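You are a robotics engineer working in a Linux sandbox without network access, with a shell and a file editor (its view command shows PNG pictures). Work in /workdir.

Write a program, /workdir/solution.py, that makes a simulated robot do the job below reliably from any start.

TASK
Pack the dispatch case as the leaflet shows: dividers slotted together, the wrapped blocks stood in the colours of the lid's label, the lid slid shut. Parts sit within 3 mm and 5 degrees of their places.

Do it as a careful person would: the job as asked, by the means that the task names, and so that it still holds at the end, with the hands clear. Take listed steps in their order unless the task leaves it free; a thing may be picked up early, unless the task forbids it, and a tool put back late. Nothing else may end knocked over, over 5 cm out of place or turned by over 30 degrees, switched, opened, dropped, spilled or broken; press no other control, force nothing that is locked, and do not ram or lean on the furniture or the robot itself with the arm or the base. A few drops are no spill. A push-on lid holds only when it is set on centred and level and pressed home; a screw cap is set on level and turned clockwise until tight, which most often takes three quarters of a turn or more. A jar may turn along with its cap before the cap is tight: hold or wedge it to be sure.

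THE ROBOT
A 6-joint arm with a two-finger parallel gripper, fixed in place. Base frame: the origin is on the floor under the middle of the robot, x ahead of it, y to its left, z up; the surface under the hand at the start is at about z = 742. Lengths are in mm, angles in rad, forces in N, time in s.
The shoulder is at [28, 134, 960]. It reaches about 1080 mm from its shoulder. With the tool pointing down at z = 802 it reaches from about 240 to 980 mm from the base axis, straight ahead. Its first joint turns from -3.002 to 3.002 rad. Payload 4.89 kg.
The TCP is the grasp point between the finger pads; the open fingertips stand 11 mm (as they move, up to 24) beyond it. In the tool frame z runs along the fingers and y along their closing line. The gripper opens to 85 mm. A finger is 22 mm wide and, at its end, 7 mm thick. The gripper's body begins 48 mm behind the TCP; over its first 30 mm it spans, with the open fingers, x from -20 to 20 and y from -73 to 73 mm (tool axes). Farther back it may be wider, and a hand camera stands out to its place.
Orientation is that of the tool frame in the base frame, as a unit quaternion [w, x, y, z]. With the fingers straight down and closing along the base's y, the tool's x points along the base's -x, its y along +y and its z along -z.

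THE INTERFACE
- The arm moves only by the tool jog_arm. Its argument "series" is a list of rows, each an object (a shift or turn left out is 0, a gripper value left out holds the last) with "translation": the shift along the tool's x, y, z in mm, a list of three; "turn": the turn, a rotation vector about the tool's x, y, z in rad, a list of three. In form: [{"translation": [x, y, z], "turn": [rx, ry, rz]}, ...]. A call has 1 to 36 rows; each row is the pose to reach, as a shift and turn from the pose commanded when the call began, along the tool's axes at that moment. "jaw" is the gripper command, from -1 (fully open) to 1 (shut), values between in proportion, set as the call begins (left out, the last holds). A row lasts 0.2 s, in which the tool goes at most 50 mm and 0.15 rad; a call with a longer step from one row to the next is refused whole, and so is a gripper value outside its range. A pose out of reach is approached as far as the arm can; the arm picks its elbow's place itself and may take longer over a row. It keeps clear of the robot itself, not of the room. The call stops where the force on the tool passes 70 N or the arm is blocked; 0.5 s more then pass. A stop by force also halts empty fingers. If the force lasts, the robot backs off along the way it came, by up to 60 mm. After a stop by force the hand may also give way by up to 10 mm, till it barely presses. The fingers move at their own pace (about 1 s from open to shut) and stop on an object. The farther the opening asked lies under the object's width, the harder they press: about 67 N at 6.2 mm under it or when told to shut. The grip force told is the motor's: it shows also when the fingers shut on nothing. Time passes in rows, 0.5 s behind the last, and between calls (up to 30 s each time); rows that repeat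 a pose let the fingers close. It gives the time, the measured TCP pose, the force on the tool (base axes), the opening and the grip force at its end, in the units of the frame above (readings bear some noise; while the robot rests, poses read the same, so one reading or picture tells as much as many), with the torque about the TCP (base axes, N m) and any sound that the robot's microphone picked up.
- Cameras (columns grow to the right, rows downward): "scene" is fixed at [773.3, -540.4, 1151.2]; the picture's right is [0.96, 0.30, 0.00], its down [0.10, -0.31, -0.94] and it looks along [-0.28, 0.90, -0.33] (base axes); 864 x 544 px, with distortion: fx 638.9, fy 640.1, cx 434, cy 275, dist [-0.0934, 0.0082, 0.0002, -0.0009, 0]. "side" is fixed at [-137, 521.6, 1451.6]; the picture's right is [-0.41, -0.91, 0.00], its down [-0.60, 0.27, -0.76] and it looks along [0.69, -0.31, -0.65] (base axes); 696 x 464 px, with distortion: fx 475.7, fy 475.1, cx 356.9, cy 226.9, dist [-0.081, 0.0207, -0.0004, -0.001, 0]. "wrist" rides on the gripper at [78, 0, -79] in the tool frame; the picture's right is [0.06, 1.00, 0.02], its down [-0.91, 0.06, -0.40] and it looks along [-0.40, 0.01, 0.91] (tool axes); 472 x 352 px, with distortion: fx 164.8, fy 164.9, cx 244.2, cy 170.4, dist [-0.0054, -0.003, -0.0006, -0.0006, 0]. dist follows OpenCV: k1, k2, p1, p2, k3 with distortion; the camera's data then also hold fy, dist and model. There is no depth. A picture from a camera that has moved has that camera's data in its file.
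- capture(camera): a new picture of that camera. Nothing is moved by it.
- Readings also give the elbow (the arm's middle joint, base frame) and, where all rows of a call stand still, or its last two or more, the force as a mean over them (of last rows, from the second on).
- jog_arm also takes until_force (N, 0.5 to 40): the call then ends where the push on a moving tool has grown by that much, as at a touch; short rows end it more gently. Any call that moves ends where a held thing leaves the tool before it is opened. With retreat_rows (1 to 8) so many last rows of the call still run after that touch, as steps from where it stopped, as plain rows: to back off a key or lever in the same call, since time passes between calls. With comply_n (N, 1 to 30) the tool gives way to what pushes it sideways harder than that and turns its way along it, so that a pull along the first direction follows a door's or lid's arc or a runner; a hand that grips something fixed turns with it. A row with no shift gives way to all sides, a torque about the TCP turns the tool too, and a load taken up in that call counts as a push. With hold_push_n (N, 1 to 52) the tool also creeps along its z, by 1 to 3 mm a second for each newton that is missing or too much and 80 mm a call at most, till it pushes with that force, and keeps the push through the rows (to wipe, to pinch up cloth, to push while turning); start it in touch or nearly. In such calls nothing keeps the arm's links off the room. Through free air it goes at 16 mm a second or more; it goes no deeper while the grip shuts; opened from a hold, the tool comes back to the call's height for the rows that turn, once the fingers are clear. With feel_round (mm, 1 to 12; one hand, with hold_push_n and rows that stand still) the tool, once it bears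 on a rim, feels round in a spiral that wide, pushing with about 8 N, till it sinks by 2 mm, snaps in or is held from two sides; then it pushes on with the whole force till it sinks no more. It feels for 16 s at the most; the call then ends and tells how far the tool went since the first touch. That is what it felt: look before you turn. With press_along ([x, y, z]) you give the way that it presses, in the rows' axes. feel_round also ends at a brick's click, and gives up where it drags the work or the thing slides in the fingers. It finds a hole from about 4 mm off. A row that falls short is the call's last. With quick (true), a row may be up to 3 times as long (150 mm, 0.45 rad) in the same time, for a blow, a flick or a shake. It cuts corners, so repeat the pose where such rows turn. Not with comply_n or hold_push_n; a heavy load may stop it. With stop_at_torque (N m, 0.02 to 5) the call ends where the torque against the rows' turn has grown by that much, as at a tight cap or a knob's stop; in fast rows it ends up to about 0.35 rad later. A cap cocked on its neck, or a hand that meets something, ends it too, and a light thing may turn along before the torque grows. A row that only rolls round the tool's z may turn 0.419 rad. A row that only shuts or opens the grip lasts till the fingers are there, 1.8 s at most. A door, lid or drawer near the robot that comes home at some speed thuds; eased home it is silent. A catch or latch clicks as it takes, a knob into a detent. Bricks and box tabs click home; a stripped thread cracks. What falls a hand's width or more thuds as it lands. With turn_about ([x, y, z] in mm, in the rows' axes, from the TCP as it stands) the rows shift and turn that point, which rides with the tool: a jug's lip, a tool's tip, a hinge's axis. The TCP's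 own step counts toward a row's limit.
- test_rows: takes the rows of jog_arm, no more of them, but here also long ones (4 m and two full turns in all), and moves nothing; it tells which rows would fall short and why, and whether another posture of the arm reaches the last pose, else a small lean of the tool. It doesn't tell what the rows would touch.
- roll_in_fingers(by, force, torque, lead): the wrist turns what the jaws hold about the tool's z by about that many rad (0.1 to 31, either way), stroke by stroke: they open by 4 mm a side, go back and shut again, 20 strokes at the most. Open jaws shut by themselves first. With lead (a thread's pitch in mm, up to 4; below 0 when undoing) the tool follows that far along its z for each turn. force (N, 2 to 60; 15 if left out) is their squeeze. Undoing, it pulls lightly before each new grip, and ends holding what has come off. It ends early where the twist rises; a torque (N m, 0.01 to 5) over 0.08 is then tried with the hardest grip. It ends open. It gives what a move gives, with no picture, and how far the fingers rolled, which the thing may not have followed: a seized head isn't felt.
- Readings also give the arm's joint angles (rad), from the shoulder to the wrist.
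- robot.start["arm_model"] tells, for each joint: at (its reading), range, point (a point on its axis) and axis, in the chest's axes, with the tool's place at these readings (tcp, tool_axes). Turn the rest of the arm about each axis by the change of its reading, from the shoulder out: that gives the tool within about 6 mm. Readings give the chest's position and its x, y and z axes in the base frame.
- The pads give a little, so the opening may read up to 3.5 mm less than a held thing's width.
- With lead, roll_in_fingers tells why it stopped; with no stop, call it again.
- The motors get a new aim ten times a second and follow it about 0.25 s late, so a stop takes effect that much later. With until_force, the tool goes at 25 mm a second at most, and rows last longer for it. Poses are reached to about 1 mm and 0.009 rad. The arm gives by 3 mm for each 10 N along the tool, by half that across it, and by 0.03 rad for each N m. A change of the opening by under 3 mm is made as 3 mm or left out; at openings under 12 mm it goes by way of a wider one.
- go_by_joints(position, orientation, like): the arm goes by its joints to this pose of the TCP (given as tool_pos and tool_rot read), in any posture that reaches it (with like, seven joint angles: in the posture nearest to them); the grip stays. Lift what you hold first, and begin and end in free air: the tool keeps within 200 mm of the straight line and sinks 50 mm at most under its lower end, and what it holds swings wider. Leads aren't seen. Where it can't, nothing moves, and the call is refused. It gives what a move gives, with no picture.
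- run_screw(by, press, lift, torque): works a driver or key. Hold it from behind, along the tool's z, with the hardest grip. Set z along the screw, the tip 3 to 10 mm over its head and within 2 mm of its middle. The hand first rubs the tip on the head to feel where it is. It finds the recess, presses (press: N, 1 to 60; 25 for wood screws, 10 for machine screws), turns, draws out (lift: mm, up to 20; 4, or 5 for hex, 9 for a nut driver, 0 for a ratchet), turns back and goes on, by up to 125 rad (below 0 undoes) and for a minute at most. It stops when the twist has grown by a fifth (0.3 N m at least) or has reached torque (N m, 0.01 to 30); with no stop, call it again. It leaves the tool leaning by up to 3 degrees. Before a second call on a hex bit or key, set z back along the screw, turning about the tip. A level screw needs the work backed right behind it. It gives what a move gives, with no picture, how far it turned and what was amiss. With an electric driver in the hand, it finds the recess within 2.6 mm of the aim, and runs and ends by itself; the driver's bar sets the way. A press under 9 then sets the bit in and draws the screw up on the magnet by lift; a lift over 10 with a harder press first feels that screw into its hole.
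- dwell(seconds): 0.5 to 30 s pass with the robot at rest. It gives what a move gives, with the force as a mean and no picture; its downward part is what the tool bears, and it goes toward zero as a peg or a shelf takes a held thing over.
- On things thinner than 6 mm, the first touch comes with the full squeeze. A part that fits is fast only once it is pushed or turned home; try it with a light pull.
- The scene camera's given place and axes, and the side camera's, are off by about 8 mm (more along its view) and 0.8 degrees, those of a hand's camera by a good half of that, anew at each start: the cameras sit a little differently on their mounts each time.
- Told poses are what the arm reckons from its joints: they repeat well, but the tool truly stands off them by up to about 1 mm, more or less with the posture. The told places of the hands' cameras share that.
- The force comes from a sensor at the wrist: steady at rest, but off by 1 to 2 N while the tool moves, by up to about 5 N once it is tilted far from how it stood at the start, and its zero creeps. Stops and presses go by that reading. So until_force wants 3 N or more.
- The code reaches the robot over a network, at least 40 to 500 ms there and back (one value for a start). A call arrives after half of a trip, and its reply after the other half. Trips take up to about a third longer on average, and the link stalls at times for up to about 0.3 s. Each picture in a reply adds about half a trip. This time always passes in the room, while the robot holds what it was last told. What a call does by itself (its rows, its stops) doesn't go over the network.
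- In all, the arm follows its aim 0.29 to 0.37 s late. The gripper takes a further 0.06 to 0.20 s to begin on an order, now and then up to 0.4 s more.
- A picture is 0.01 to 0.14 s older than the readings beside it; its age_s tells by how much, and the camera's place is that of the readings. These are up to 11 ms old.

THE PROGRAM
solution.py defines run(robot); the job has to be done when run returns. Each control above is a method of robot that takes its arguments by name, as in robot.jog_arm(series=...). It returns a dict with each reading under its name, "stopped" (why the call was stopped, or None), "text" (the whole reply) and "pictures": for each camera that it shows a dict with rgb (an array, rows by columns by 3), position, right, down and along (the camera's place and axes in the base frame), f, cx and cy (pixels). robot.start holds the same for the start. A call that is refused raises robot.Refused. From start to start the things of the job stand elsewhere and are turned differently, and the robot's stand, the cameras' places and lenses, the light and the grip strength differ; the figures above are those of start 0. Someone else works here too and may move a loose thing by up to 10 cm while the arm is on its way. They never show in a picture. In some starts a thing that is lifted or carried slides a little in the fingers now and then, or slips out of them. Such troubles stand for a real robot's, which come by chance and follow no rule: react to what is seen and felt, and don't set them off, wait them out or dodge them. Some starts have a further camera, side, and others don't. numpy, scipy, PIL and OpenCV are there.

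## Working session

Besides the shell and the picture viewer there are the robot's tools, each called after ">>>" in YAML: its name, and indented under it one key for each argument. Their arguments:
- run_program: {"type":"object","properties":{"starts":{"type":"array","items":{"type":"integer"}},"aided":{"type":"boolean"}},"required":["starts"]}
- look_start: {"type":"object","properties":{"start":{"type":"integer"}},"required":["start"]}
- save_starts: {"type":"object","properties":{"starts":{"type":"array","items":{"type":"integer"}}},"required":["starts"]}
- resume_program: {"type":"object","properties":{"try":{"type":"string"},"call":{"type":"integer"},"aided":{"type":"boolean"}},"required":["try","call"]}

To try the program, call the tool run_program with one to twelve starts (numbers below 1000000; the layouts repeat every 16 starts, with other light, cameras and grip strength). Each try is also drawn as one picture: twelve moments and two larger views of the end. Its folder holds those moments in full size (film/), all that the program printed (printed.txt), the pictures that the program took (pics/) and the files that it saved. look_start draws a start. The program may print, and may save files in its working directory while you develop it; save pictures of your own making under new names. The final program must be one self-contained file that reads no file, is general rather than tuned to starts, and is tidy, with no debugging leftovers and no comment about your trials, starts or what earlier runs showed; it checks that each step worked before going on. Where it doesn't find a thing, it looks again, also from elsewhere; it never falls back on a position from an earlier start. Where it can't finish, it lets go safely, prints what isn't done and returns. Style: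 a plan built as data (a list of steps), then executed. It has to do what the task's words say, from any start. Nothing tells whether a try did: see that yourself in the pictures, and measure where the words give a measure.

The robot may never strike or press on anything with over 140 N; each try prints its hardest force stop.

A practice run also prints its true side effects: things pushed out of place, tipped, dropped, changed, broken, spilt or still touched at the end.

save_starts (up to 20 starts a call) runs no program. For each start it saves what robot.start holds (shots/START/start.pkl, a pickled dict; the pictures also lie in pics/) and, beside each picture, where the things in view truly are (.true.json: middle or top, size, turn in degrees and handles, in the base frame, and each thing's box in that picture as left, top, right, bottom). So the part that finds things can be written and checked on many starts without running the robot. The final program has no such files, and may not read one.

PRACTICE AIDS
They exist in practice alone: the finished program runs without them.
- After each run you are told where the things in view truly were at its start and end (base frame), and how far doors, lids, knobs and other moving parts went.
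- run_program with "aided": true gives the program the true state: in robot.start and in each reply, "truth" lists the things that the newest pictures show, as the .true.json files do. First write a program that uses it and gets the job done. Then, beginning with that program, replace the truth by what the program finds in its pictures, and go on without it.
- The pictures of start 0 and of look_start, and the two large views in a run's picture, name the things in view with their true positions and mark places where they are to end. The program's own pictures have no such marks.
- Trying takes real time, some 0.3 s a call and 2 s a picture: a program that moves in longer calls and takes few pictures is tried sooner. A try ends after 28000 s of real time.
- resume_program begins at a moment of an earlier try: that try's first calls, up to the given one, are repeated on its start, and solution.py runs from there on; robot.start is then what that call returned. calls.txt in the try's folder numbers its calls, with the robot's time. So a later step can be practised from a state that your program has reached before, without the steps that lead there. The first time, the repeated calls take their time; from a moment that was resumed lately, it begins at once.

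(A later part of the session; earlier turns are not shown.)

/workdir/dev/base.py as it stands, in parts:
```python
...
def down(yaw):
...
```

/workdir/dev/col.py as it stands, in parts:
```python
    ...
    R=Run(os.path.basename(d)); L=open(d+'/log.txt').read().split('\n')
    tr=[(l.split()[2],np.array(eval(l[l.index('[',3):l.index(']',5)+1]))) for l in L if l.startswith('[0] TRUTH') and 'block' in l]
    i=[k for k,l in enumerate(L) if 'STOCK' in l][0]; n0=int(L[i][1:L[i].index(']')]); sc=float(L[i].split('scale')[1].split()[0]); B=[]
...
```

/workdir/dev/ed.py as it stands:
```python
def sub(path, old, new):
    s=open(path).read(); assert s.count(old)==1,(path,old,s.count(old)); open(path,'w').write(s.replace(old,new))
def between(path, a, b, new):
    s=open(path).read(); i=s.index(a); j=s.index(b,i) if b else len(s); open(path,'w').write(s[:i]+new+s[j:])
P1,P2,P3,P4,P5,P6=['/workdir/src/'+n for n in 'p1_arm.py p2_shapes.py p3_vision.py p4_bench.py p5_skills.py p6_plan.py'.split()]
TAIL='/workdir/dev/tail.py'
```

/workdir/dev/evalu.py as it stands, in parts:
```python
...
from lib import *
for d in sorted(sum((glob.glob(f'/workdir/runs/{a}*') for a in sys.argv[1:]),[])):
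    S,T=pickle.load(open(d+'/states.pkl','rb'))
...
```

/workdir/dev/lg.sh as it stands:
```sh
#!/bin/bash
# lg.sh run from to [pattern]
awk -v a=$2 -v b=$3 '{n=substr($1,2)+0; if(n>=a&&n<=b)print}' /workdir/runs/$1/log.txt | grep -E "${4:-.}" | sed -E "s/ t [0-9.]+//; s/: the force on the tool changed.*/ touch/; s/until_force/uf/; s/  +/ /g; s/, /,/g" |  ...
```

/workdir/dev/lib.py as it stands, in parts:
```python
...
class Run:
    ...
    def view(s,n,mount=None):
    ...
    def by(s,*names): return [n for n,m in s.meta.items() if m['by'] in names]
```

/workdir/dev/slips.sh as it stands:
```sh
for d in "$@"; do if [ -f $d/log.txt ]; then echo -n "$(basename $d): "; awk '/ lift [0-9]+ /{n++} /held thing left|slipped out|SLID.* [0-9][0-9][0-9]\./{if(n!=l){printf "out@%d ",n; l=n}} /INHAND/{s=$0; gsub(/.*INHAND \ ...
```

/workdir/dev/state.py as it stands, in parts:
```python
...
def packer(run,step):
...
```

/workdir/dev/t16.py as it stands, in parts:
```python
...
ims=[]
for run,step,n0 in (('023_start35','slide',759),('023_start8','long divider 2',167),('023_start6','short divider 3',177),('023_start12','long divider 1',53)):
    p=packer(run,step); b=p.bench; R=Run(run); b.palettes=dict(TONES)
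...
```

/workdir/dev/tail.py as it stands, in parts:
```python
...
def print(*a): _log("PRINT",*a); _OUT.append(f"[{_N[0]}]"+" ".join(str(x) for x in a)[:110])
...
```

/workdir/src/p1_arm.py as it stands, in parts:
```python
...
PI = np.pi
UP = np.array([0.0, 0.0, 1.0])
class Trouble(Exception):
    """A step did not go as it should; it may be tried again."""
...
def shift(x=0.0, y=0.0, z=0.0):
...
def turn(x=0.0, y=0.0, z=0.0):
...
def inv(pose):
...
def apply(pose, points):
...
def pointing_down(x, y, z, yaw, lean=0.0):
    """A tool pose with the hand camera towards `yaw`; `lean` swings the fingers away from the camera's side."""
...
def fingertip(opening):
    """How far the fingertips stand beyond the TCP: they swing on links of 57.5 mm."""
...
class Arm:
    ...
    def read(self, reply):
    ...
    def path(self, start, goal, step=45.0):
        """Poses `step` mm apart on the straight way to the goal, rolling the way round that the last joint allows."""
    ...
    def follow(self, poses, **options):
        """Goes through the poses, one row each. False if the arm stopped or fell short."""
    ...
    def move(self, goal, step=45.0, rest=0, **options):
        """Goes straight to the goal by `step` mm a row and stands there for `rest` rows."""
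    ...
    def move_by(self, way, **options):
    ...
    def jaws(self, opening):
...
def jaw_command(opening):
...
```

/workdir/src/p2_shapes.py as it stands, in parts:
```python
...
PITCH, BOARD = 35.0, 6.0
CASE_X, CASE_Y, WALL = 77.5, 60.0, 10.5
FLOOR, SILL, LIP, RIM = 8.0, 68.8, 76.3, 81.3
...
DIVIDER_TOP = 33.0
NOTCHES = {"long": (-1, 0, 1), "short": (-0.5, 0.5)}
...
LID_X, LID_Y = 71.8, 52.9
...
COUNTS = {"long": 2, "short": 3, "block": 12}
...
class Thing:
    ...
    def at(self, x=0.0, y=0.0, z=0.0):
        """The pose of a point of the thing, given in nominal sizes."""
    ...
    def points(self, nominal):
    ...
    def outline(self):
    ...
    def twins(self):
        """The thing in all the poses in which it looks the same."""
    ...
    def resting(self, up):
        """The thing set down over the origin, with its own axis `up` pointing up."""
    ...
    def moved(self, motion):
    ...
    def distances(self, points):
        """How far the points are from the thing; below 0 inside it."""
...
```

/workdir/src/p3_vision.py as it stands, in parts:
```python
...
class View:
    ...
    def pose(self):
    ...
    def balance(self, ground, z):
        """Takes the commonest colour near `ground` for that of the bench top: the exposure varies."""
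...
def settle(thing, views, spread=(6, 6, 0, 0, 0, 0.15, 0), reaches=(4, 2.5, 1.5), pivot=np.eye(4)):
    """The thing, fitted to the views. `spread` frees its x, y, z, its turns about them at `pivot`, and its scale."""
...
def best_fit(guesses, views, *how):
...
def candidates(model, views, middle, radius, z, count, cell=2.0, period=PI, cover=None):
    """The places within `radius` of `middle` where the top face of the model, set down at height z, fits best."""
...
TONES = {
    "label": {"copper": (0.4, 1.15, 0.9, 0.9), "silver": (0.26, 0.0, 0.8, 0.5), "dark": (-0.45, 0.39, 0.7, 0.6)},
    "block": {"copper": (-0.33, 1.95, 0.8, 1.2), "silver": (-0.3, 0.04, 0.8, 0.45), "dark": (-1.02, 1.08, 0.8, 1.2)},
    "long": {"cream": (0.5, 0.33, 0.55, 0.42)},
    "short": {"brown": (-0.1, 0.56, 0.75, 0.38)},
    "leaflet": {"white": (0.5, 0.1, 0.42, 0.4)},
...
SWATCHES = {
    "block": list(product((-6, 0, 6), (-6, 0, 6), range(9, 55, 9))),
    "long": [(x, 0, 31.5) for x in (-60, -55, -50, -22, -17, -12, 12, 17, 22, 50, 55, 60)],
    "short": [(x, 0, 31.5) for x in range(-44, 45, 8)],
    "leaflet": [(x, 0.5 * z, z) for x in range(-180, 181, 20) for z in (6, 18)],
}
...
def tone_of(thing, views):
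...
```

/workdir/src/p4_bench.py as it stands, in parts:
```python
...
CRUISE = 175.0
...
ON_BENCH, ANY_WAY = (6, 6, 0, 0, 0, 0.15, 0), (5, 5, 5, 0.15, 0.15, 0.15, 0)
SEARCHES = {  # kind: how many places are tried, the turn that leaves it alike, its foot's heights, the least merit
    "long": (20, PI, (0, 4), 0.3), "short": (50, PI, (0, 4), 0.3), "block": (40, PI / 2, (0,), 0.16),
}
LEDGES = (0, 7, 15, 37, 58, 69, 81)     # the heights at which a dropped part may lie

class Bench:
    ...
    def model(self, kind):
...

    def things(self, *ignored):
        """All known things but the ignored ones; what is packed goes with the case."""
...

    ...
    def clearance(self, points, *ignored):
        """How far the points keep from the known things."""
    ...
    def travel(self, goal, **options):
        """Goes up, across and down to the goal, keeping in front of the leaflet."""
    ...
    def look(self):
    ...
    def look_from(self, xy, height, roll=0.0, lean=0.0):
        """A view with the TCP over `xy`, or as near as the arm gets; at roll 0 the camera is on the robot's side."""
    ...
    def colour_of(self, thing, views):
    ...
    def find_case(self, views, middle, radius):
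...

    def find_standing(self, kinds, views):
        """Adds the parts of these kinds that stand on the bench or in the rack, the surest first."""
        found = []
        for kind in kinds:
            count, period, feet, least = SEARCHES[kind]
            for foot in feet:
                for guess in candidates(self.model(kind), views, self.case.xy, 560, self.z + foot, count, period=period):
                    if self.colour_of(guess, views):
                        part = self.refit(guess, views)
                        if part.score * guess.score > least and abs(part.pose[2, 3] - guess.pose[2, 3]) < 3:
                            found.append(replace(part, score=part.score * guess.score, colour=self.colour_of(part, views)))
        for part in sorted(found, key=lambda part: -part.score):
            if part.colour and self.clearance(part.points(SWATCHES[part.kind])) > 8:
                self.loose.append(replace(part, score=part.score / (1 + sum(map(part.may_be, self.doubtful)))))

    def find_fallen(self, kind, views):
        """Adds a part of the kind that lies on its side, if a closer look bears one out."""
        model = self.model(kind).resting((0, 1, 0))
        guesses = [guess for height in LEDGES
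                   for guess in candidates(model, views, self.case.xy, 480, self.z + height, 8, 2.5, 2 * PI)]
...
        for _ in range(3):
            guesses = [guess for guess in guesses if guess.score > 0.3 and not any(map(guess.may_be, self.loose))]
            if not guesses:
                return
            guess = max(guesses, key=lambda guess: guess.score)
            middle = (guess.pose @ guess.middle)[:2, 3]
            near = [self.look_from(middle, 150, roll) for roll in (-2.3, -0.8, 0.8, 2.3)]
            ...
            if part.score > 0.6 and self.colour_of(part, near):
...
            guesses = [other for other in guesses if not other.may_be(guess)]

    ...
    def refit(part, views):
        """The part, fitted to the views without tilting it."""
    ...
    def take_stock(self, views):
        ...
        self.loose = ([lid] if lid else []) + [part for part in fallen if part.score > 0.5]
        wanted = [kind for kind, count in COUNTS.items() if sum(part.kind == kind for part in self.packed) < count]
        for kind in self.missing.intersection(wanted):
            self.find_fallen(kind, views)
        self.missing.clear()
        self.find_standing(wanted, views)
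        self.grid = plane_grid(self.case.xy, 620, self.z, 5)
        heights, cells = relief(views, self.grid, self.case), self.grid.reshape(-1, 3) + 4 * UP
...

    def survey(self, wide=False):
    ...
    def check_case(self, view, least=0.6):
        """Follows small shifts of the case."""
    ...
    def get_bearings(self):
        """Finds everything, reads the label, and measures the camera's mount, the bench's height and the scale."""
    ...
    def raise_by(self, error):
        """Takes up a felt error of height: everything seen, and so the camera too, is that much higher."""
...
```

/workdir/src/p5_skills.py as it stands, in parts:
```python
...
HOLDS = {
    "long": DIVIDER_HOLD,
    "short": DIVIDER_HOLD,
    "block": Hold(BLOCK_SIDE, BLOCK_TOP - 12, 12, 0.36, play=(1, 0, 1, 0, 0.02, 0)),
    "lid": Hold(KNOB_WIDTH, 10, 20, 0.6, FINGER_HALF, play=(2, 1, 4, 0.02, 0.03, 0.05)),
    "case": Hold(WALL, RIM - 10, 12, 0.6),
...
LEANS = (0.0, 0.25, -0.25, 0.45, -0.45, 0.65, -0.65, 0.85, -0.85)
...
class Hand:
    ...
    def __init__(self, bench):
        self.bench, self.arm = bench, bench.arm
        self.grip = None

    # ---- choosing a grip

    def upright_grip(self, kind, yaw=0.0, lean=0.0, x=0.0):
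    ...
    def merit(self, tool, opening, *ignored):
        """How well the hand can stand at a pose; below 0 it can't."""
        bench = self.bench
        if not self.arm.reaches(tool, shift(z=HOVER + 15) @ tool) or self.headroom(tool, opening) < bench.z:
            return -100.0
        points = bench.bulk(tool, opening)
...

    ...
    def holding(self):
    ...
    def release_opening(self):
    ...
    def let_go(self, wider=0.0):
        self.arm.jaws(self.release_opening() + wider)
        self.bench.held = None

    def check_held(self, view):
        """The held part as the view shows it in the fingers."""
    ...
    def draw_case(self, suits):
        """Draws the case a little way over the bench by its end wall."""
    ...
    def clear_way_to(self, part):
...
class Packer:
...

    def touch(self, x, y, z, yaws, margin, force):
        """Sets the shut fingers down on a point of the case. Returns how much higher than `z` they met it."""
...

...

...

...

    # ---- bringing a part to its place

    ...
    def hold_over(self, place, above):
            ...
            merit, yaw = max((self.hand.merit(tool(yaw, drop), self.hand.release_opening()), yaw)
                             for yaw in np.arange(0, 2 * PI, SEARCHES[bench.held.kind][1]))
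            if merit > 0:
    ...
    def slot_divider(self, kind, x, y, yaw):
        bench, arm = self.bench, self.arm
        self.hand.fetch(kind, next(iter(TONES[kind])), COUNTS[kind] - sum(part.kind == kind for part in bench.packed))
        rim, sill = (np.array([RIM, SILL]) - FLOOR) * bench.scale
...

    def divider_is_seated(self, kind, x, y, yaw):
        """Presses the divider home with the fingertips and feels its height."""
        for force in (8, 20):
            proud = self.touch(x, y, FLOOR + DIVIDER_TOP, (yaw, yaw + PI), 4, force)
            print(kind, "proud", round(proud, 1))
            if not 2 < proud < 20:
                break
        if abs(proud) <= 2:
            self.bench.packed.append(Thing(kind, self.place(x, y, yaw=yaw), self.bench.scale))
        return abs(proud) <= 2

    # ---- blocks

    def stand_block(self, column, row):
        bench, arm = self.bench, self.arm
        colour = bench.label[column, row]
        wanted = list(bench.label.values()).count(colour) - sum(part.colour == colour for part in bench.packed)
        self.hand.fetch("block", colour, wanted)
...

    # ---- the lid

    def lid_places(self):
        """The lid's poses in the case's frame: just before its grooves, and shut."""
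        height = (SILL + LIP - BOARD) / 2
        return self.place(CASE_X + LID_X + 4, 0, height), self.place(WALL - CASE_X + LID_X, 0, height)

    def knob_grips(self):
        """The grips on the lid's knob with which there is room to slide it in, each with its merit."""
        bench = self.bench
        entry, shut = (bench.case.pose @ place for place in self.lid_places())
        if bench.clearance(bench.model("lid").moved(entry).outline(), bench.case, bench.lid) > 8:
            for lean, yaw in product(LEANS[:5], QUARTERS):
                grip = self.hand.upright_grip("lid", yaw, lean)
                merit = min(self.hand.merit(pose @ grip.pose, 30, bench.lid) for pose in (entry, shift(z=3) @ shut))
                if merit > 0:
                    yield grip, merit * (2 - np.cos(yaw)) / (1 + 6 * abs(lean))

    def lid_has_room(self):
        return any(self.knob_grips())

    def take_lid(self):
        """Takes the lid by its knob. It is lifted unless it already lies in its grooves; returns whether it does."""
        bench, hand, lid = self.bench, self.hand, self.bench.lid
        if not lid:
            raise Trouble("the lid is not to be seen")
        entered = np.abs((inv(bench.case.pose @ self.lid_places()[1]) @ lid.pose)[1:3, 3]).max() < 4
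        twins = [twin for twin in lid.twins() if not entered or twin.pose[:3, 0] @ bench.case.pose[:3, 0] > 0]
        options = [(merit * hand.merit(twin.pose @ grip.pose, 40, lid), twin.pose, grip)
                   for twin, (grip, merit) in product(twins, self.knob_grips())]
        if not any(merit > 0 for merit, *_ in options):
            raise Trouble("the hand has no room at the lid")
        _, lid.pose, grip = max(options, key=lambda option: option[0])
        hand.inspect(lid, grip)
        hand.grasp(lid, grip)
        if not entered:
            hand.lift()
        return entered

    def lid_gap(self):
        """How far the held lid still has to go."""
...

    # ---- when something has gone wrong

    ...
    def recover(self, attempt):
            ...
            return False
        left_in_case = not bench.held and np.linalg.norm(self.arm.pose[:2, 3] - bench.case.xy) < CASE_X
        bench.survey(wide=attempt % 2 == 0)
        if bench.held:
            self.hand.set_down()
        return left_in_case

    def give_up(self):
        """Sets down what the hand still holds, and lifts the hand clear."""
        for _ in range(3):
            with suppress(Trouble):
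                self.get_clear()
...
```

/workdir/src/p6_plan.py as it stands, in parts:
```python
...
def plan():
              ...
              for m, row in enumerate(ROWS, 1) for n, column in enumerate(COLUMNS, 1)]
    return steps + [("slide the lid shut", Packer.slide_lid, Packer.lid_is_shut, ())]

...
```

View /workdir/runs/024_start22/film.png

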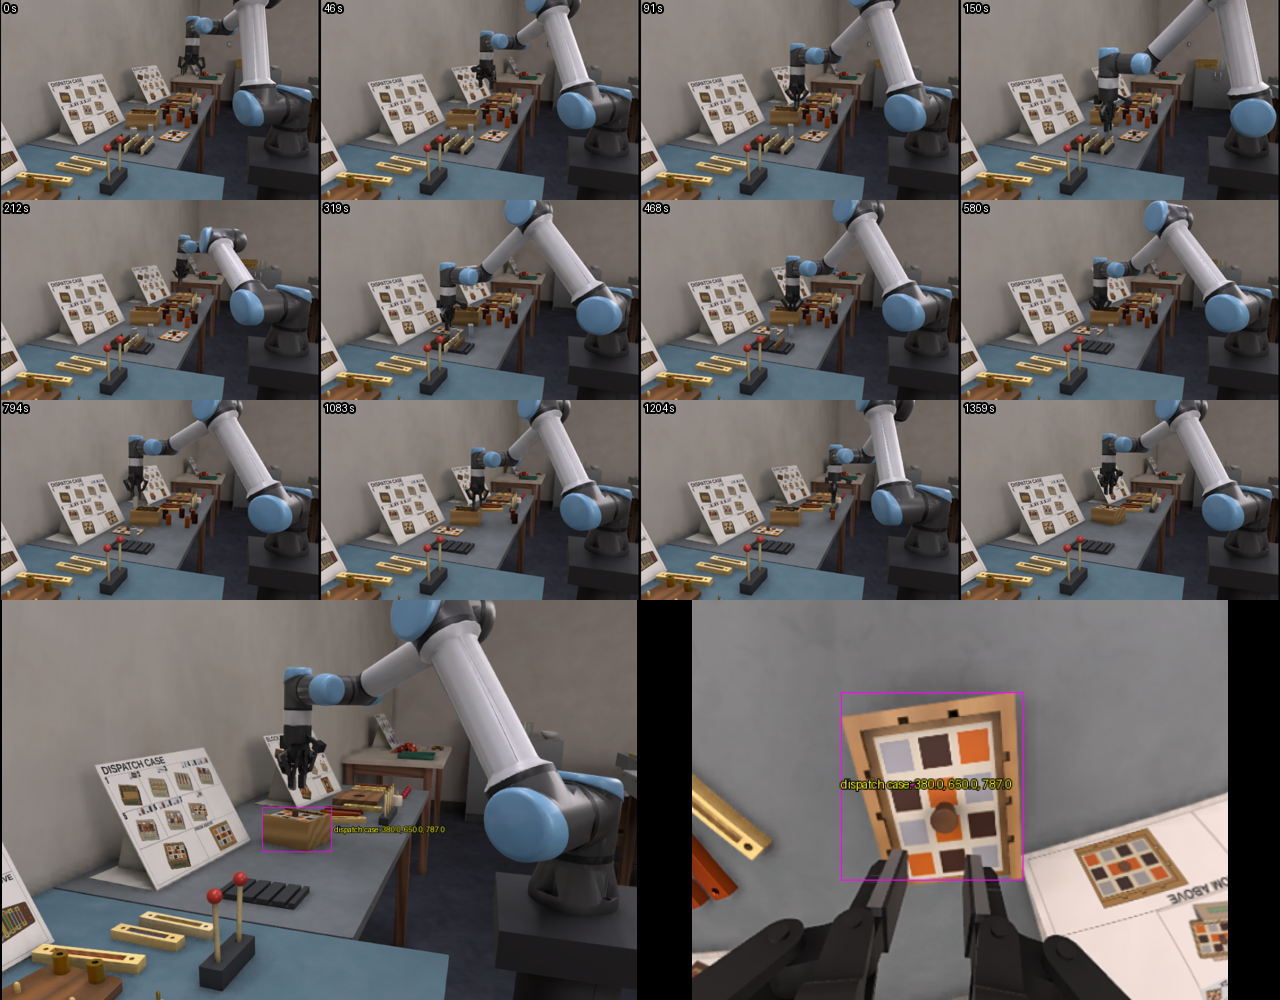

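```bash
cd /workdir; dev/lg.sh 024_start22 0 150 "^\[[0-9]*\]  +(short|long|lid)|seen|PRINT" 110 | cut -c1-70| paste - - ; dev/lg.sh 024_start35 740 792 "" 150 | grep -v "travel 80[0-9] [0-9]* \[\|TRUTH.*\(block\|divider\)" | grep -v "^\[7\(4[5-9]\|5\)"
```

```text
[32] lid [192.76 450.48 746.83] 171.3 1.0 0.9	[32] short brown [ -1.69 646.47 749.52] 0.9 1.0 0.57
[32] short brown [ -0.53 544.34 750.16] 0.8 1.0 0.57	[32] short brown [ -0.87 612.27 750.18] 0.9 1.0 0.53
[32] long cream [ 0.18 510.41 750.58] 0.9 1.0 0.53	[32] long cream [ -0.65 578.31 750.66] 0.9 1.0 0.45
[32] short brown [-163.81 652.73 747.73] 88.8 1.0 0.31	[34] PRINT find the parts and read the label: the case is not where it
[53] lid [192.62 450.41 746.83] 171.3 1.0 0.89	[53] short brown [ -1.64 646.37 749.62] 0.9 1.0 0.59
[53] long cream [ 0.02 510.31 750.55] 0.9 1.0 0.5	[53] short brown [ -0.33 544.25 750.14] 0.8 1.0 0.49
[53] short brown [ -0.97 612.2 750.21] 0.9 1.0 0.47	[53] short brown [-159.27 648.75 752.03] 88.8 1.0 0.3
[62] seen long [-0.17 -0.11 0.06] 0.89	[80] PRINT long proud -0.1
[80] PRINT slot in long divider 2: no such part is to be seen	[107] lid [192.51 450.35 746.66] 171.3 1.0 0.91
[107] long cream [200.05 500.78 750.24] -1.4 0.07 0.68	[107] short brown [ -1.91 646.51 749. ] 0.8 1.0 0.54
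[107] short brown [ -1.59 612.37 749.48] 0.7 1.0 0.46	[107] short brown [ -1.04 544.28 749.57] 0.8 1.0 0.44
[112] PRINT long proud -inf	[116] seen lid [ 0.05 -0.17 0. ] 0.93
[130] seen long [ 0.56 -0.03 0.39] 0.02	[130] PRINT slot in long divider 2: the part is not where it was
[149] lid [175.37 676.83 746.66] 90.1 1.0 0.84	[149] short brown [ -1.45 646.32 749.35] 0.8 1.0 0.55
[149] short brown [ -0.54 612.25 749.92] 0.8 1.0 0.48	[149] short brown [ -0.34 544.26 750.17] 0.8 1.0 0.47
[149] long cream [ -0.56 578.2 750.38] 0.8 1.0 0.41	
[740] fit check_case case [337.18 756.29 747.41] 22.1 d [-0.22 0.16 0. ] [ 0. 0. -0.] sc 0.88
[740] fit block_is_in block copper [401.93 744.18 755.63] 24.6 d [1.44 0.35 0. ] [ 0. 0. 44.] sc 0.69
[740] block in 0.69 1.4
[740] ===== slide the lid shut
[741] travel 805 12 {'jaw': 0.05} [302.9,599.5,840.7] F [-2.1,-0.9,0.3] T [0.09,-0.26,0.04] op 41.3 0.0 
[743] travel 805 22 {'jaw': 0.05} [302.7,599.6,839.9] F [-1.6,-0.8,0.3] T [0.09,-0.19,0.05] op 41.3 0.1 
[744] fit inspect lid [305.93 599.1 747.41] 17.6 d [-1.74 -1.49 0. ] [0. 0. 0.] sc 0.05
[744] seen lid [-1.74 -1.49 0. ] 0.05
[744] PRINT slide the lid shut: the part is not where it was
[763] STOCK 8.5 z 747.4 scale 1.028 mount [-2.96 2.43 4.76] [ 9.61 -2.65 0.55]
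[763] case [337.6 756.25 747.41] 22.1 1.0 0.86
[763] leaflet [290.61 910.79 747.41] -8.4 1.0 0.82
[763] lid [397.5 603.17 747.41] 14.9 1.0 0.92
[763] ===== slide the lid shut
[764] travel 805 15 {'jaw': 0.05} [393.2,602.2,840.0] F [-1.3,-0.5,-0.4] T [0.03,-0.17,0.04] op 41.3 0.0 
[766] travel 805 22 {'jaw': 0.05} [393.3,602.4,839.9] F [-1.3,-0.7,-0.5] T [0.06,-0.16,0.06] op 41.3 0.1 
[767] fit inspect lid [397.67 603.31 747.41] 14.8 d [0.2 0.1 0. ] [ 0. 0. -1.] sc 0.93
[767] seen lid [0.2 0.1 0. ] 0.93
[768] grasp 1161 4 [393.3,602.3,809.2] F [-1.6,-0.5,0.2] T [0.03,-0.19,0.05] op 41.3 0.0 
[769] grasp 1161 6 {'uf': 6} [393.2,602.4,784.9] F [-1.6,-1.5,-0.1] T [0.16,-0.21,0.08] op 41.3 0.0 
[770] close_on 1149 1 {'jaw': 1.0} [393.2,602.3,785.1] F [-1.67,-1.56,0.24] T [0.27,-0.33,0.14] op 20.8 66.8 
[771] lift 1172 3 [393.5,602.5,805.3] F [-0.6,-0.5,-1.6] T [0.04,-0.07,0.04] op 20.8 67.0 
[773] fit check_case case [337.52 756.34 747.41] 22.1 d [-0.05 0.11 0. ] [0. 0. 0.] sc 0.8
[773] fit check_held lid [483.98 816.11 848.73] 22.3 d [-0.06 0.03 -0.15] [ 4. 2. -0.] sc 0.9
[773] error [ 7.85 0.03 28.82] [ 7.63 -6.3 0.81]
[774] correct 184 10 {'uf': 6} [479.7,814.4,855.9] F [-1.05,-1.03,-0.74] T [0.08,-0.12,0.06] op 20.8 66.8 
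[775] fit check_case case [337.52 756.13 747.41] 22.2 d [-0.07 -0.2 0. ] [0. 0. 0.] sc 0.73
[775] fit check_held lid [483.53 815.93 818.82] 22.3 d [-0.09 0.04 -0.13] [4. 2. 0.] sc 0.92
[775] error [ 0.17 -0.41 -0.13] [-2.56 -0.03 3.14]
[776] TRUTH dispatch case [336.0,754.0,788.0] 22.0 [747.0,830.0]
[776] enter_lid 1540 9 {'uf': 4} [468.4,809.3,856.1] F [-1.3,-0.6,-0.5] T [0.11,-0.13,0.02] op 20.8 66.8 
[777] fit check_case case [334.71 755.22 747.41] 22.4 d [-2.95 0.22 0. ] [0. 0. 4.] sc 0.77
[777] fit check_held lid [472.3 811.05 818.6 ] 22.3 d [-0.09 0.04 -0.12] [4. 3. 0.] sc 0.92
[778] enter_lid 1544 4 [479.5,813.5,855.9] F [-1.0,-0.6,-0.9] T [0.04,-0.1,0.04] op 20.8 66.6 
[779] fit check_case case [334.72 755.35 747.41] 22.3 d [0.06 0.11 0. ] [ 0. 0. -1.] sc 0.84
[779] fit check_held lid [483.53 815.23 818.41] 22.3 d [-0.09 0.04 -0.14] [ 4. 3. -0.] sc 0.92
[779] error [ 2.44 1.04 -1.95] [-3.03 -0.5 -0.24]
[780] correct 184 3 {'uf': 6} [476.7,813.7,857.6] F [-1.16,-0.78,-0.62] T [0.05,-0.12,0.04] op 20.8 66.8 
[781] fit check_case case [334.65 755.27 747.41] 22.4 d [-0.1 -0.04 0. ] [0. 0. 1.] sc 0.83
[781] fit check_held lid [480.61 815.45 819.92] 22.3 d [-0.1 0.04 -0.12] [4. 3. 0.] sc 0.92
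[781] error [ 0.35 -0.21 0.14] [-3.29 -0.48 -0.41]
[782] enter_lid 1540 9 {'uf': 4} [466.3,809.9,857.6] F [-0.2,-1.1,-2.1] T [0.15,-0.14,0.1] op 20.8 66.5 
[783] fit check_case case [334.51 754.89 747.41] 22.3 d [-0.28 -0.3 0. ] [ 0. 0. -2.] sc 0.76
[783] fit check_held lid [470.02 811.57 820.18] 22.4 d [-0.09 0.04 -0.13] [4. 3. 0.] sc 0.92
[784] fit check_case case [334.5 754.88 747.41] 22.3 d [-0.01 -0. 0. ] [ 0. 0. -0.] sc 0.78
[784] fit check_held lid [470.03 811.57 820.18] 22.4 d [-0.09 0.04 -0.12] [ 4. 2. -0.] sc 0.92
[784] lid gap 141.96777388613575
[785] TRUTH dispatch case [332.0,753.0,788.0] 22.0 [747.0,830.0]
[785] slide_lid 1564 11 {'uf': 5} [419.5,790.5,857.5] F [-0.3,-0.7,-2.8] T [0.15,-0.1,0.07] op 20.8 66.7 
[786] fit check_case case [331.43 753.97 747.41] 21.8 d [-3.18 0.32 0. ] [ 0. 0. -8.] sc 0.6
[786] fit check_held lid [423.59 792.14 820.4 ] 22.3 d [-0.11 0.04 -0.07] [5. 2. 0.] sc 0.93
[786] lid gap 94.80514120001874
[787] TRUTH dispatch case [325.0,751.0,788.0] 21.0 [747.0,830.0]
[787] slide_lid 1564 11 {'uf': 5} [372.8,772.0,857.6] F [-1.0,-0.9,-3.9] T [0.1,-0.03,0.07] op 20.8 66.4 
[788] fit check_case case [330.42 755.22 747.41] 21.2 d [-0.48 1.53 0. ] [ 0. 0. -10.] sc 0.62
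[788] fit check_held lid [376.7 773.82 820.15] 22.3 d [-0.13 0.04 -0. ] [5. 1. 0.] sc 0.93
[788] lid gap 44.94466379766836
[789] TRUTH dispatch case [289.0,737.0,789.0] 21.0 [747.0,831.0]
[789] slide_lid 1564 10 {'uf': 5} [335.2,757.1,858.0] F [-0.1,-0.8,-4.7] T [0.23,-0.09,0.02] op 20.8 66.1 
[790] fit check_case case [331.33 755.65 747.41] 21.7 d [1. 0.07 0. ] [0. 0. 8.] sc 0.35
[791] let_go 1180 1 {'jaw': 0.33} [335.3,757.2,858.1] F [-1.13,-0.83,-1.02] T [0.06,-0.17,0.03] op 28.4 0.1 
[792] slide_lid 1567 4 [335.0,756.8,898.2] F [-2.0,-0.8,-0.3] T [0.1,-0.28,0.02] op 28.4 0.0 
[792] PRINT slide the lid shut: the case is not where it was
```

```bash
cd /workdir/dev; cat > t18.py <<'EOF'
from state import *
import re
# every survey: how well are the true standing dividers found?
for d in sorted(sum((glob.glob(f'/workdir/runs/{a}*') for a in sys.argv[1:]),[])):
    run=os.path.basename(d); p=packer(run,'long divider 1'); b=p.bench; R=Run(run); b.palettes=dict(TONES)
    L=open(d+'/log.txt').read().split('\n'); ns=[int(l[1:l.index(']')]) for l in L if 'STOCK' in l]
    tr=[(l.split()[2],np.array(eval(l[l.index('[',3):l.index(']',5)+1]))) for l in L if l.startswith('[0] TRUTH') and 'divider' in l]
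    for n0 in [n for n in ns if n<56]:
        V=[R.view(n,b.mount) for n in sorted(R.meta) if n<=n0][-9:]; out=[]
        for v in V: v.balance(b.ground,b.z)
        for kind in NOTCHES:
            C={foot:candidates(b.model(kind),V,b.case.xy,560,b.z+foot,80) for foot in (0,4)}
            for k,c in tr:
                if k!=kind: continue
                for foot in (4,):
                    r=[(i,g) for i,g in enumerate(C[foot]) if np.linalg.norm(g.xy-c[:2])<14]
                    if not r: out.append(f'{k[0]}:none'); continue
                    i,g=r[0]; q=b.refit(g,V); out.append(f"{k[0]}#{i} {g.score:.2f}*{q.score:.2f} e{np.linalg.norm(g.xy-c[:2]):.0f}/{np.linalg.norm(q.xy-c[:2]):.0f} {'' if b.colour_of(g,V) else tone_of(g,V)}{'' if b.colour_of(q,V) else tone_of(q,V)}")
        print(run[:3],run[9:],n0,' | '.join(out))
EOF
python3 t18.py 024 023 022
```

```text
022 35 32 l#3 0.65*0.90 e1/1  | l#0 0.74*0.91 e1/1  | s#0 0.80*0.88 e3/0  | s#1 0.78*0.89 e5/2  | s#3 0.69*0.87 e11/1 
022 37 32 l#1 0.75*0.92 e2/1  | l#0 0.79*0.90 e1/0  | s#65 0.48*0.85 e1/0  | s#1 0.69*0.91 e11/1  | s#4 0.67*0.88 e5/0 
022 6 32 l#7 0.56*0.90 e1/1  | l#10 0.54*0.91 e1/1  | s#17 0.60*0.86 e1/1  | s#19 0.59*0.87 e1/1  | s#7 0.70*0.86 e1/1 
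022 8 32 l#0 0.67*0.89 e0/1  | l#1 0.61*0.85 e2/1  | s#3 0.66*0.83 e2/1  | s#0 0.67*0.88 e3/1  | s#1 0.66*0.86 e5/1 
023 12 32 l#0 0.70*0.90 e1/0  | l#1 0.67*0.90 e2/0  | s#2 0.62*0.85 e1/0  | s#0 0.69*0.91 e0/0  | s#1 0.65*0.89 e0/0 
023 12 53 l#0 0.70*0.90 e1/1  | l#1 0.67*0.90 e2/1  | s#2 0.62*0.86 e2/0  | s#0 0.70*0.91 e0/0  | s#1 0.66*0.88 e0/0 
023 35 32 l#2 0.65*0.92 e2/1  | l#0 0.75*0.92 e0/0  | s#0 0.78*0.90 e3/0  | s#1 0.75*0.90 e11/1  | s#2 0.74*0.87 e4/2 
023 6 32 l#8 0.57*0.91 e1/1  | l#9 0.54*0.90 e2/1  | s#18 0.59*0.86 e1/2  | s#19 0.59*0.88 e2/1  | s#9 0.69*0.86 e2/2 
023 8 32 l#0 0.72*0.87 e0/1  | l#1 0.67*0.84 e1/1  | s#2 0.67*0.84 e0/1  | s#0 0.69*0.89 e1/0  | s#1 0.68*0.86 e3/1 
024 12 32 l#1 0.72*0.90 e1/1  | l#0 0.72*0.89 e1/1  | s#2 0.61*0.86 e4/1  | s#0 0.67*0.91 e3/0  | s#1 0.65*0.88 e0/0 
024 22 32 l#9 0.58*0.91 e1/0  | l#12 0.53*0.84 e0/0  | s#14 0.61*0.82 e1/1  | s#19 0.59*0.86 e2/1  | s#10 0.67*0.85 e1/1 
024 22 53 l#17 0.58*0.90 e1/0  | l#20 0.54*0.85 e0/0  | s#22 0.62*0.80 e1/1  | s#23 0.61*0.88 e2/1  | s#15 0.68*0.85 e1/1 
024 35 32 l#2 0.65*0.91 e1/1  | l#0 0.74*0.92 e0/1  | s#0 0.79*0.90 e1/1  | s#1 0.78*0.90 e5/2  | s#4 0.70*0.88 e9/2 
024 8 32 l#0 0.66*0.86 e0/1  | l#1 0.61*0.84 e1/1  | s#3 0.66*0.80 e2/1  | s#1 0.66*0.86 e1/1  | s#2 0.66*0.86 e3/1 
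```

```bash
cd /workdir/dev; cat > t19.py <<'EOF'
from state import *
for d in sorted(sum((glob.glob(f'/workdir/runs/{a}*') for a in sys.argv[1:]),[])):
    run=os.path.basename(d); p=packer(run,'long divider 1'); b=p.bench; R=Run(run); b.palettes=dict(TONES)
    L=open(d+'/log.txt').read().split('\n'); n0=max(n for n in [int(l[1:l.index(']')]) for l in L if 'STOCK' in l] if n<56)
    tr=[(l.split()[2],np.array(eval(l[l.index('[',3):l.index(']',5)+1]))) for l in L if l.startswith('[0] TRUTH') and 'divider' in l]
    tr+=[('block',t.xy) for t in [t for t in b.loose if t.kind=='block'][:12]]
    V=[R.view(n,b.mount) for n in sorted(R.meta) if n<=n0][-9:]; out=[]
    for v in V: v.balance(b.ground,b.z)
    for kind in COUNTS:
        t=time.time(); C=candidates(b.model(kind),V,b.case.xy,560,b.z+4*(kind!='block'),160,period=SEARCHES[kind][1]); t1=time.time()-t
        G=[(i,g) for i,g in enumerate(C) if g.score>(.42 if kind!='block' else .27) and b.colour_of(g,V)]
        Q=[(i,g,b.refit(g,V)) for i,g in G]
        real=[(i,g.score,q.score) for i,g,q in Q if any(k==kind and np.linalg.norm(q.xy-c[:2])<3 for k,c in tr)]
        false=sorted([(round(q.score,2),round(g.score,2)) for i,g,q in Q if all(np.linalg.norm(q.xy-c[:2])>(20 if kind=='block' else 60) for k,c in tr) and b.colour_of(q,V) and abs(q.pose[2,3]-g.pose[2,3])<3 and min(x.distances(q.points(SWATCHES[kind])).min() for x in (b.case,b.lid,b.leaflet))>8])[-2:]
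        out.append(f"{kind[0]} n{len(G)} last{C[-1].score:.2f} t{t1:.0f}/{time.time()-t:.0f} F{np.array(false).tolist()}"+(f" R#{real[:12][-1][0]} {np.min(real[:12],0)[1:]}" if kind=='block' else ''))
    print(run[9:],' | '.join(out),flush=True)
EOF
(python3 t19.py 024 > o1.txt & python3 t19.py 022_start37 022_start6 023_start12 > o2.txt; wait); cat o1.txt o2.txt
```

```text
12 l n12 last0.28 t3/4 F[] | s n19 last0.35 t3/5 F[] | b n20 last0.18 t1/2 F[[0.36, 0.48], [0.39, 0.28]] R#12 [0.53 0.5 ]
22 l n9 last0.29 t3/4 F[[0.43, 0.49], [0.44, 0.51]] | s n38 last0.37 t3/6 F[[0.51, 0.52], [0.52, 0.58]] | b n38 last0.20 t1/2 F[[0.25, 0.29], [0.28, 0.31]] R#11 [0.54 0.49]
35 l n13 last0.31 t3/5 F[[0.51, 0.47], [0.64, 0.46]] | s n53 last0.39 t3/8 F[[0.72, 0.5], [0.74, 0.46]] | b n28 last0.18 t1/2 F[[0.32, 0.31], [0.43, 0.27]] R#12 [0.39 0.58]
8 l n25 last0.28 t3/6 F[[0.44, 0.47], [0.46, 0.48]] | s n40 last0.35 t3/6 F[[0.52, 0.57], [0.55, 0.63]] | b n28 last0.19 t1/2 F[[0.24, 0.48], [0.34, 0.28]] R#12 [0.42 0.5 ]
37 l n17 last0.29 t3/4 F[[0.54, 0.44], [0.55, 0.47]] | s n43 last0.36 t3/7 F[[0.63, 0.48], [0.63, 0.55]] | b n32 last0.18 t1/2 F[[0.39, 0.29], [0.42, 0.3]] R#13 [0.49 0.66]
6 l n4 last0.29 t3/3 F[] | s n40 last0.38 t3/7 F[[0.67, 0.45], [0.68, 0.53]] | b n31 last0.19 t1/2 F[[0.45, 0.3], [0.5, 0.3]] R#12 [0.49 0.61]
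12 l n13 last0.28 t3/4 F[[0.42, 0.43]] | s n21 last0.36 t3/5 F[[0.54, 0.49], [0.54, 0.52]] | b n23 last0.18 t1/2 F[[0.33, 0.54], [0.39, 0.27]] R#12 [0.51 0.48]
```

```bash
cd /workdir/dev; cat > t20.py <<'EOF'
from state import *
places=[("long",0,.5*PITCH,0),("long",0,-.5*PITCH,0)]+[("short",x*PITCH,0,PI/2) for x in (-1,0,1)]
for d in sorted(sum((glob.glob(f'/workdir/runs/{a}*') for a in sys.argv[1:]),[])):
    R=Run(os.path.basename(d)); out=[]
    for n in R.by('touch'):
        v=R.view(n); case=[t for t in R.things(n) if t.kind=='case'][0]
        if case.score<.6: continue
        tip=apply(inv(case.pose),v.tool[:3,3]); v.covers=[case]
        k=[i for i,p in enumerate(places) if np.hypot(p[1]-tip[0],p[2]-tip[1])<4]
        if not k: continue
        k=k[0]
        sc=[settle(Thing(p[0],case.at(p[1],p[2],FLOOR)@turn(z=p[3]),case.scale),[v],(0,1,0,0,0,0,0),(2.5,1.5)).score for p in places[k:k+2]]
        out.append(f"{k}:"+"/".join(f"{s:.2f}" for s in sc))
    print(d[-11:],*out)
EOF
python3 t20.py 024 023 022 019
```

```text
019_start10 0:0.82/0.13 1:0.88/0.12 2:0.50/0.15 3:0.78/0.14 4:0.73
019_start11 0:0.85/0.12 1:0.87/0.08 2:0.59/0.13 3:0.78/0.11 4:0.71
/019_start2 0:0.87/0.11 1:0.83/0.11 2:0.46/0.17 3:0.71/0.18 4:0.61
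/019_start3 0:0.87/0.15 1:0.88/0.14 2:0.78/0.12 3:0.82/0.11 4:0.61
/019_start5 0:0.87/0.09 1:0.87/0.09 2:0.53/0.09 3:0.71/0.13 4:0.58
/019_start6 0:0.85/0.14 1:0.89/0.07 2:0.69/0.16 3:0.73/0.19 4:0.73
/019_start8 0:0.86/0.10
/019_start9 0:0.88/0.14 1:0.85/0.09 2:0.60/0.13 3:0.78/0.11 4:0.67
022_start35 0:0.89/0.14 1:0.88/0.16 2:0.77/0.18 3:0.78/0.21 4:0.54
022_start37 0:0.85/0.13 1:0.89/0.08 2:0.71/0.18 3:0.83/0.17 4:0.70
/022_start6 0:0.85/0.11
/022_start8 0:0.86/0.09 1:0.83/0.07 2:0.74/0.17 3:0.78/0.05 4:0.62
023_start12 0:0.89/0.11 1:0.86/0.06 2:0.70/0.11 3:0.84/0.15 4:0.72
023_start35 0:0.88/0.14 1:0.88/0.14 2:0.70/0.20 3:0.74/0.20 4:0.60
/023_start6 0:0.88/0.15 1:0.87/0.05 2:0.73/0.12 3:0.77/0.19
/023_start8 0:0.82/0.10
024_start12 0:0.87/0.09 1:0.86/0.08 2:0.76/0.19 3:0.74/0.15 4:0.62
024_start22 0:0.82/0.04 1:0.11/0.06 1:0.86/0.05 2:0.70/0.17 3:0.70/0.17 4:0.78
024_start35 0:0.88/0.12 1:0.87/0.14 2:0.70/0.22 3:0.77/0.20 4:0.65
/024_start8 0:0.81/0.09 1:0.85/0.06 2:0.74/0.10 3:0.71/0.07 4:0.65
```

```bash
cd /workdir/dev; cat > e5.py <<'EOF'
from ed import *
between(P4,'SEARCHES = {','LEDGES =','''SEARCHES = {  # kind: the turn that leaves it alike, the heights of its foot, the least score that it is seen with
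    "long": (PI, (0, 4), 0.48), "short": (PI, (0, 4), 0.48), "block": (PI / 2, (0,), 0.28),
}
''')
between(P4,'    def find_standing(','''        for _ in range(3):
            guesses''','''    def find_standing(self, kinds, views):
        """Adds the parts of these kinds that stand on the bench or in the rack, the surest first."""
        found = []
        for kind in kinds:
            period, feet, least = SEARCHES[kind]
            for foot in feet:
                for guess in candidates(self.model(kind), views, self.case.xy, 560, self.z + foot, 150, period=period):
                    if guess.score > 0.8 * least and self.colour_of(guess, views):
                        part = self.refit(guess, views)
                        part = replace(part, score=part.score * np.sqrt(guess.score), colour=self.colour_of(part, views))
                        if part.score > least and part.colour and abs(part.pose[2, 3] - guess.pose[2, 3]) < 3:
                            found.append(part)
        for part in sorted(found, key=lambda part: -part.score):
            if self.clearance(part.points(SWATCHES[part.kind])) > 8:
                self.loose.append(replace(part, score=part.score / (1 + sum(map(part.may_be, self.doubtful)))))

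    def unsure(self):
        return [part for part in self.loose if part.kind in SEARCHES and part.score < SEARCHES[part.kind][2] + 0.07]

    def find_fallen(self, kind, views):
        """Adds a part of the kind that lies on its side, if a closer look bears one out."""
        model, unsure = self.model(kind).resting((0, 1, 0)), self.unsure()
        guesses = [guess for height in LEDGES
                   for guess in candidates(model, views, self.case.xy, 480, self.z + height, 16, 2.5, 2 * PI)]
        guesses = [settle(guess, views, ANY_WAY, pivot=model.middle) for guess in guesses if self.colour_of(guess, views)]
        guesses = [guess for guess in guesses if self.clearance(guess.outline(), *unsure) > -2.2]
''')
sub(P4,'''                return self.loose.append(replace(part, colour=self.colour_of(part, near)))
''','''                ghosts = [other for other in unsure if part.distances(other.outline()).min() < 10]
                self.loose = [other for other in self.loose if other not in ghosts]
                return self.loose.append(replace(part, colour=self.colour_of(part, near)))
''')
sub(P4,'''        wanted = [kind for kind, count in COUNTS.items() if sum(part.kind == kind for part in self.packed) < count]
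        for kind in self.missing.intersection(wanted):
            self.find_fallen(kind, views)
        self.missing.clear()
        self.find_standing(wanted, views)
''','''        self.find_standing(filter(self.wanted, COUNTS), views)
        for kind in self.missing.intersection(COUNTS):
            if sum(part.kind == kind for part in self.loose if part not in self.unsure()) < self.wanted(kind):
                self.find_fallen(kind, views)
        self.missing.clear()
''')
sub(P4,'''    def things(self, *ignored):''','''    def wanted(self, kind):
        """How many parts of a kind are still to be packed."""
        return COUNTS[kind] - sum(part.kind == kind for part in self.packed)

    def things(self, *ignored):''')
sub(P5,'SEARCHES[bench.held.kind][1]','SEARCHES[bench.held.kind][0]')
sub(P5,'COUNTS[kind] - sum(part.kind == kind for part in bench.packed))','bench.wanted(kind))')
sub(P5,'''        self.grip = None
''','''        self.grip = None
        self.left_at_case = False   # whether the part that was last fetched left the hand over the case
''')
sub(P5,'''        self.arm.jaws(self.release_opening() + wider)
''','''        self.arm.jaws(self.release_opening() + wider)
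        self.left_at_case = np.linalg.norm(self.arm.pose[:2, 3] - self.bench.case.xy) < CASE_X - WALL / 2
''')
sub(P5,'''        bench = self.bench
        for _ in range(8):
''','''        bench, self.left_at_case = self.bench, False
        for _ in range(8):
''')
between(P5,'    def touch(','    # ---- bringing a part','''    def point_at(self, x, y, z, yaws):
        """Holds the shut fingers over a point of the case. Returns the pose in which they would touch it, and a view."""
        bench = self.bench

        def contact(yaw):
            return bench.case.at(x, y, z) @ pointing_down(0, 0, fingertip(0), yaw)

        yaw = max(yaws, key=lambda yaw: self.hand.merit(shift(z=5) @ contact(yaw), 0))
        bench.travel(shift(z=RIM - z + 20) @ contact(yaw), jaw=1.0)
        view = bench.look()
        bench.check_case(view)
        return contact(yaw), view

    def feel(self, contact, margin, force):
        """Sets the fingers down and lifts them again. Returns how much higher than at `contact` they met something."""
        arm, above = self.arm, self.arm.aim[2, 3] - contact[2, 3]
        near, beyond = shift(z=margin) @ contact, shift(z=-margin - 4) @ contact
        arm.move(shift(z=above - 8) @ contact, step=15)
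        free = arm.follow(arm.path(arm.aim, near, 5) + arm.path(near, beyond, 1), until_force=force)
        error = arm.pose[2, 3] - contact[2, 3]
        arm.move_by((above - error) * UP, step=15)
        return -np.inf if free else error

    def look_round(self):
        self.bench.get_bearings()

    def rim_is_felt(self):
        """Feels whether the case's rim is where the pictures put it, and takes up the small error that is left."""
        error = self.feel(self.point_at(WALL / 2 - CASE_X, 0, RIM, QUARTERS)[0], 8, 5)
        if abs(error) < 10:
            self.bench.raise_by(error)
        return abs(error) < 10

''')
between(P5,'    def divider_is_seated(','    # ---- blocks','''    def divider_is_seated(self, kind, x, y, yaw):
        """Looks whether the divider is in its grooves, presses it home with the fingertips and feels its height."""
        bench = self.bench
        divider = Thing(kind, self.place(x, y, yaw=yaw), bench.scale)
        contact, view = self.point_at(x, y, FLOOR + DIVIDER_TOP, (yaw, yaw + PI))
        if settle(divider.moved(bench.case.pose), [view], (0, 1, 0, 0, 0, 0, 0), (2.5, 1.5)).score < 0.28:
            return False
        for force in (8, 20):
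            proud = self.feel(contact, 4, force)
            print(kind, "proud", round(proud, 1))
            if not 2 < proud < 20:
                break
        if abs(proud) <= 2:
            bench.packed.append(divider)
        return divider in bench.packed

''')
between(P5,'    # ---- the lid','    # ---- when something','''    # ---- the lid

    def lid_place(self, gap=0.0):
        """The lid's pose in the case's frame when it is `gap` from shut."""
        return shift(x=gap) @ self.place(WALL - CASE_X + LID_X, 0, (SILL + LIP - BOARD) / 2)

    def lid_at(self, gap):
        return self.bench.model("lid").moved(self.bench.case.pose @ self.lid_place(gap))

    def gap_of(self, lid):
        return (inv(self.lid_at(0).pose) @ lid.pose)[0, 3]

    @property
    def full_gap(self):
        """How far the lid is from shut when it lies just before its grooves."""
        return (2 * CASE_X - WALL) * self.bench.scale + 4

    def knob_grips(self, gaps, yaws):
        """The grips on the lid's knob that the hand has room for at these gaps, each with its merit."""
        for lean, yaw in product(LEANS[:5], yaws):
            grip = self.hand.upright_grip("lid", yaw, lean)
            merit = min(self.hand.merit(self.lid_at(gap).at(z=3) @ grip.pose, 40, self.bench.lid) for gap in gaps)
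            if merit > 0:
                yield grip, merit * (2 - np.cos(yaw)) / (1 + 6 * abs(lean))

    def entering_grips(self):
        bench = self.bench
        if bench.clearance(self.lid_at(self.full_gap).outline(), bench.case, bench.lid) > 8:
            yield from self.knob_grips((self.full_gap, LID_X), QUARTERS)

    def lid_has_room(self):
        return any(self.entering_grips()) and any(self.knob_grips((LID_X, 0), QUARTERS[1::2]))

    def take_lid(self):
        bench, hand, lid = self.bench, self.hand, self.bench.lid
        if not lid:
            raise Trouble("the lid is not to be seen")
        options = [(merit * hand.merit(twin.pose @ grip.pose, 40, lid), twin, grip)
                   for twin, (grip, merit) in product(lid.twins(), self.entering_grips())]
        if not any(merit > 0 for merit, *_ in options):
            hand.clear_way_to(lid)
            raise Trouble("the hand had no room at the lid")
        hand.take(lid, *max(options, key=lambda option: option[0])[1:])

    def held_lid_gap(self):
        view = self.bench.look()
        self.bench.check_case(view, 0.45)
        return self.gap_of(self.hand.check_held(view).moved(view.tool))

    def find_grooves(self):
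        """Brings the held lid's edge into its grooves. Returns what the upward force read while the lid hung free."""
        bench, arm = self.bench, self.arm
        bench.travel(self.lid_at(self.full_gap).at(z=30) @ inv(bench.held.pose))
        for z in (0, 0.8, -0.8, 1.6, -1.6):
            self.line_up(shift(z=z) @ self.lid_place(self.full_gap))
            start, free, entered = arm.aim, arm.force[2], False
            try:
                arm.move_by(-12 * bench.case.pose[:3, 0], step=1.5, rest=3, until_force=4)
                entered = self.held_lid_gap() < self.full_gap - 8
            finally:
                if not entered:
                    arm.move(start, step=5, rest=1)
            if entered:
                return free
        raise Trouble("the lid doesn't go into its grooves")

    def enter_lid(self):
        """Takes the lid by its knob and slides it half way in, giving way where the grooves bear it up or down."""
        bench, arm = self.bench, self.arm
        if not self.lid_has_room():
            bench.survey()
        if not self.lid_has_room():
            self.hand.draw_case(self.lid_has_room)
        self.take_lid()
        free = self.find_grooves()
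        try:
            for stroke in (10, 20, 20, 25):
                give = np.clip(round((arm.force[2] - free) / 2.4), -1, 1)
                arm.move_by(give * UP - stroke * bench.case.pose[:3, 0], step=5, rest=3, until_force=6)
            if not self.hand.holding():
                raise Trouble("the lid has slipped out of the fingers")
        finally:
            self.hand.let_go(wider=4)
            self.hand.left_at_case = True
            arm.move_by(40 * UP, step=10)

    def lid_gap(self):
        """Looks how far the lid is from shut; infinitely far if it doesn't lie in its grooves."""
        bench = self.bench
        view = bench.look_from(bench.case.at(x=20)[:2, 3], CRUISE)
        bench.find_case([view], bench.case.xy, 100)
        seen = best_fit(map(self.lid_at, range(0, 140, 7)), [view], (5, 2, 2, 0.02, 0.03, 0.03, 0))
        print("lid", (inv(self.lid_at(0).pose) @ seen.pose)[:3, 3].round(1), round(seen.score, 2), round(bench.case.score, 2))
        off = np.linalg.norm((seen.pose - self.lid_at(self.gap_of(seen)).pose)[:3, 3])
        return self.gap_of(seen) if seen.score > 0.6 and off < 3 + self.gap_of(seen) / 20 else np.inf

    def lid_is_in(self):
        return self.lid_gap() < self.full_gap

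    def push_lid(self):
        """Pushes the lid home by its knob with one finger: lying loose in its grooves, it can't bind."""
        bench, arm, gap = self.bench, self.arm, self.lid_gap()
        grips = list(self.knob_grips((gap, 0), QUARTERS[1::2])) if gap < self.full_gap else []
        if not grips:
            raise Trouble("the lid can't be pushed")
        grip, room = max(grips, key=lambda option: option[1])[0], HOLDS["lid"].room
        start, near, home = (self.lid_at(x).at(z=3) @ grip.pose for x in (gap, min(gap, 5) - room / 2, -1.5 - room / 2))
        bench.travel(shift(z=25) @ start, jaw=jaw_command(grip.width + room))
        if arm.move(start, step=4, until_force=4):
            arm.follow(arm.path(start, near, 5) + arm.path(near, home, 1) + [home], until_force=8)
        arm.move_by(3 * bench.case.pose[:3, 0])
        arm.move_by(30 * UP, step=10)

    def lid_is_shut(self):
        return self.lid_gap() < 2

''')
sub(P5,'''        left_in_case = not bench.held and np.linalg.norm(self.arm.pose[:2, 3] - bench.case.xy) < CASE_X
''','')
sub(P5,'return left_in_case','return self.hand.left_at_case or not bench.packed and not self.hand.grip')
sub(P6,'''    return steps + [("slide the lid shut", Packer.slide_lid, Packer.lid_is_shut, ())]''','''    return steps + [("enter the lid in its grooves", Packer.enter_lid, Packer.lid_is_in, ()),
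                    ("slide the lid shut", Packer.push_lid, Packer.lid_is_shut, ())]''')
EOF
python3 e5.py; sed -n '/def recover/,$p' ../src/p5_skills.py
```

```text
    def recover(self, attempt):
        """Looks at everything afresh, and sets a held part down to be taken anew.

        Returns whether the hand came away empty from the case, so that the step may be done after all.
        """
        bench = self.bench
        self.get_clear()
        if bench.heights is None:
            return False
        bench.survey(wide=attempt % 2 == 0)
        if bench.held:
            self.hand.set_down()
        return self.hand.left_at_case or not bench.packed and not self.hand.grip

    def give_up(self):
        """Sets down what the hand still holds, and lifts the hand clear."""
        for _ in range(3):
            with suppress(Trouble):
                self.get_clear()
                if self.bench.held:
                    self.hand.set_down()
                return self.bench.rise()
```

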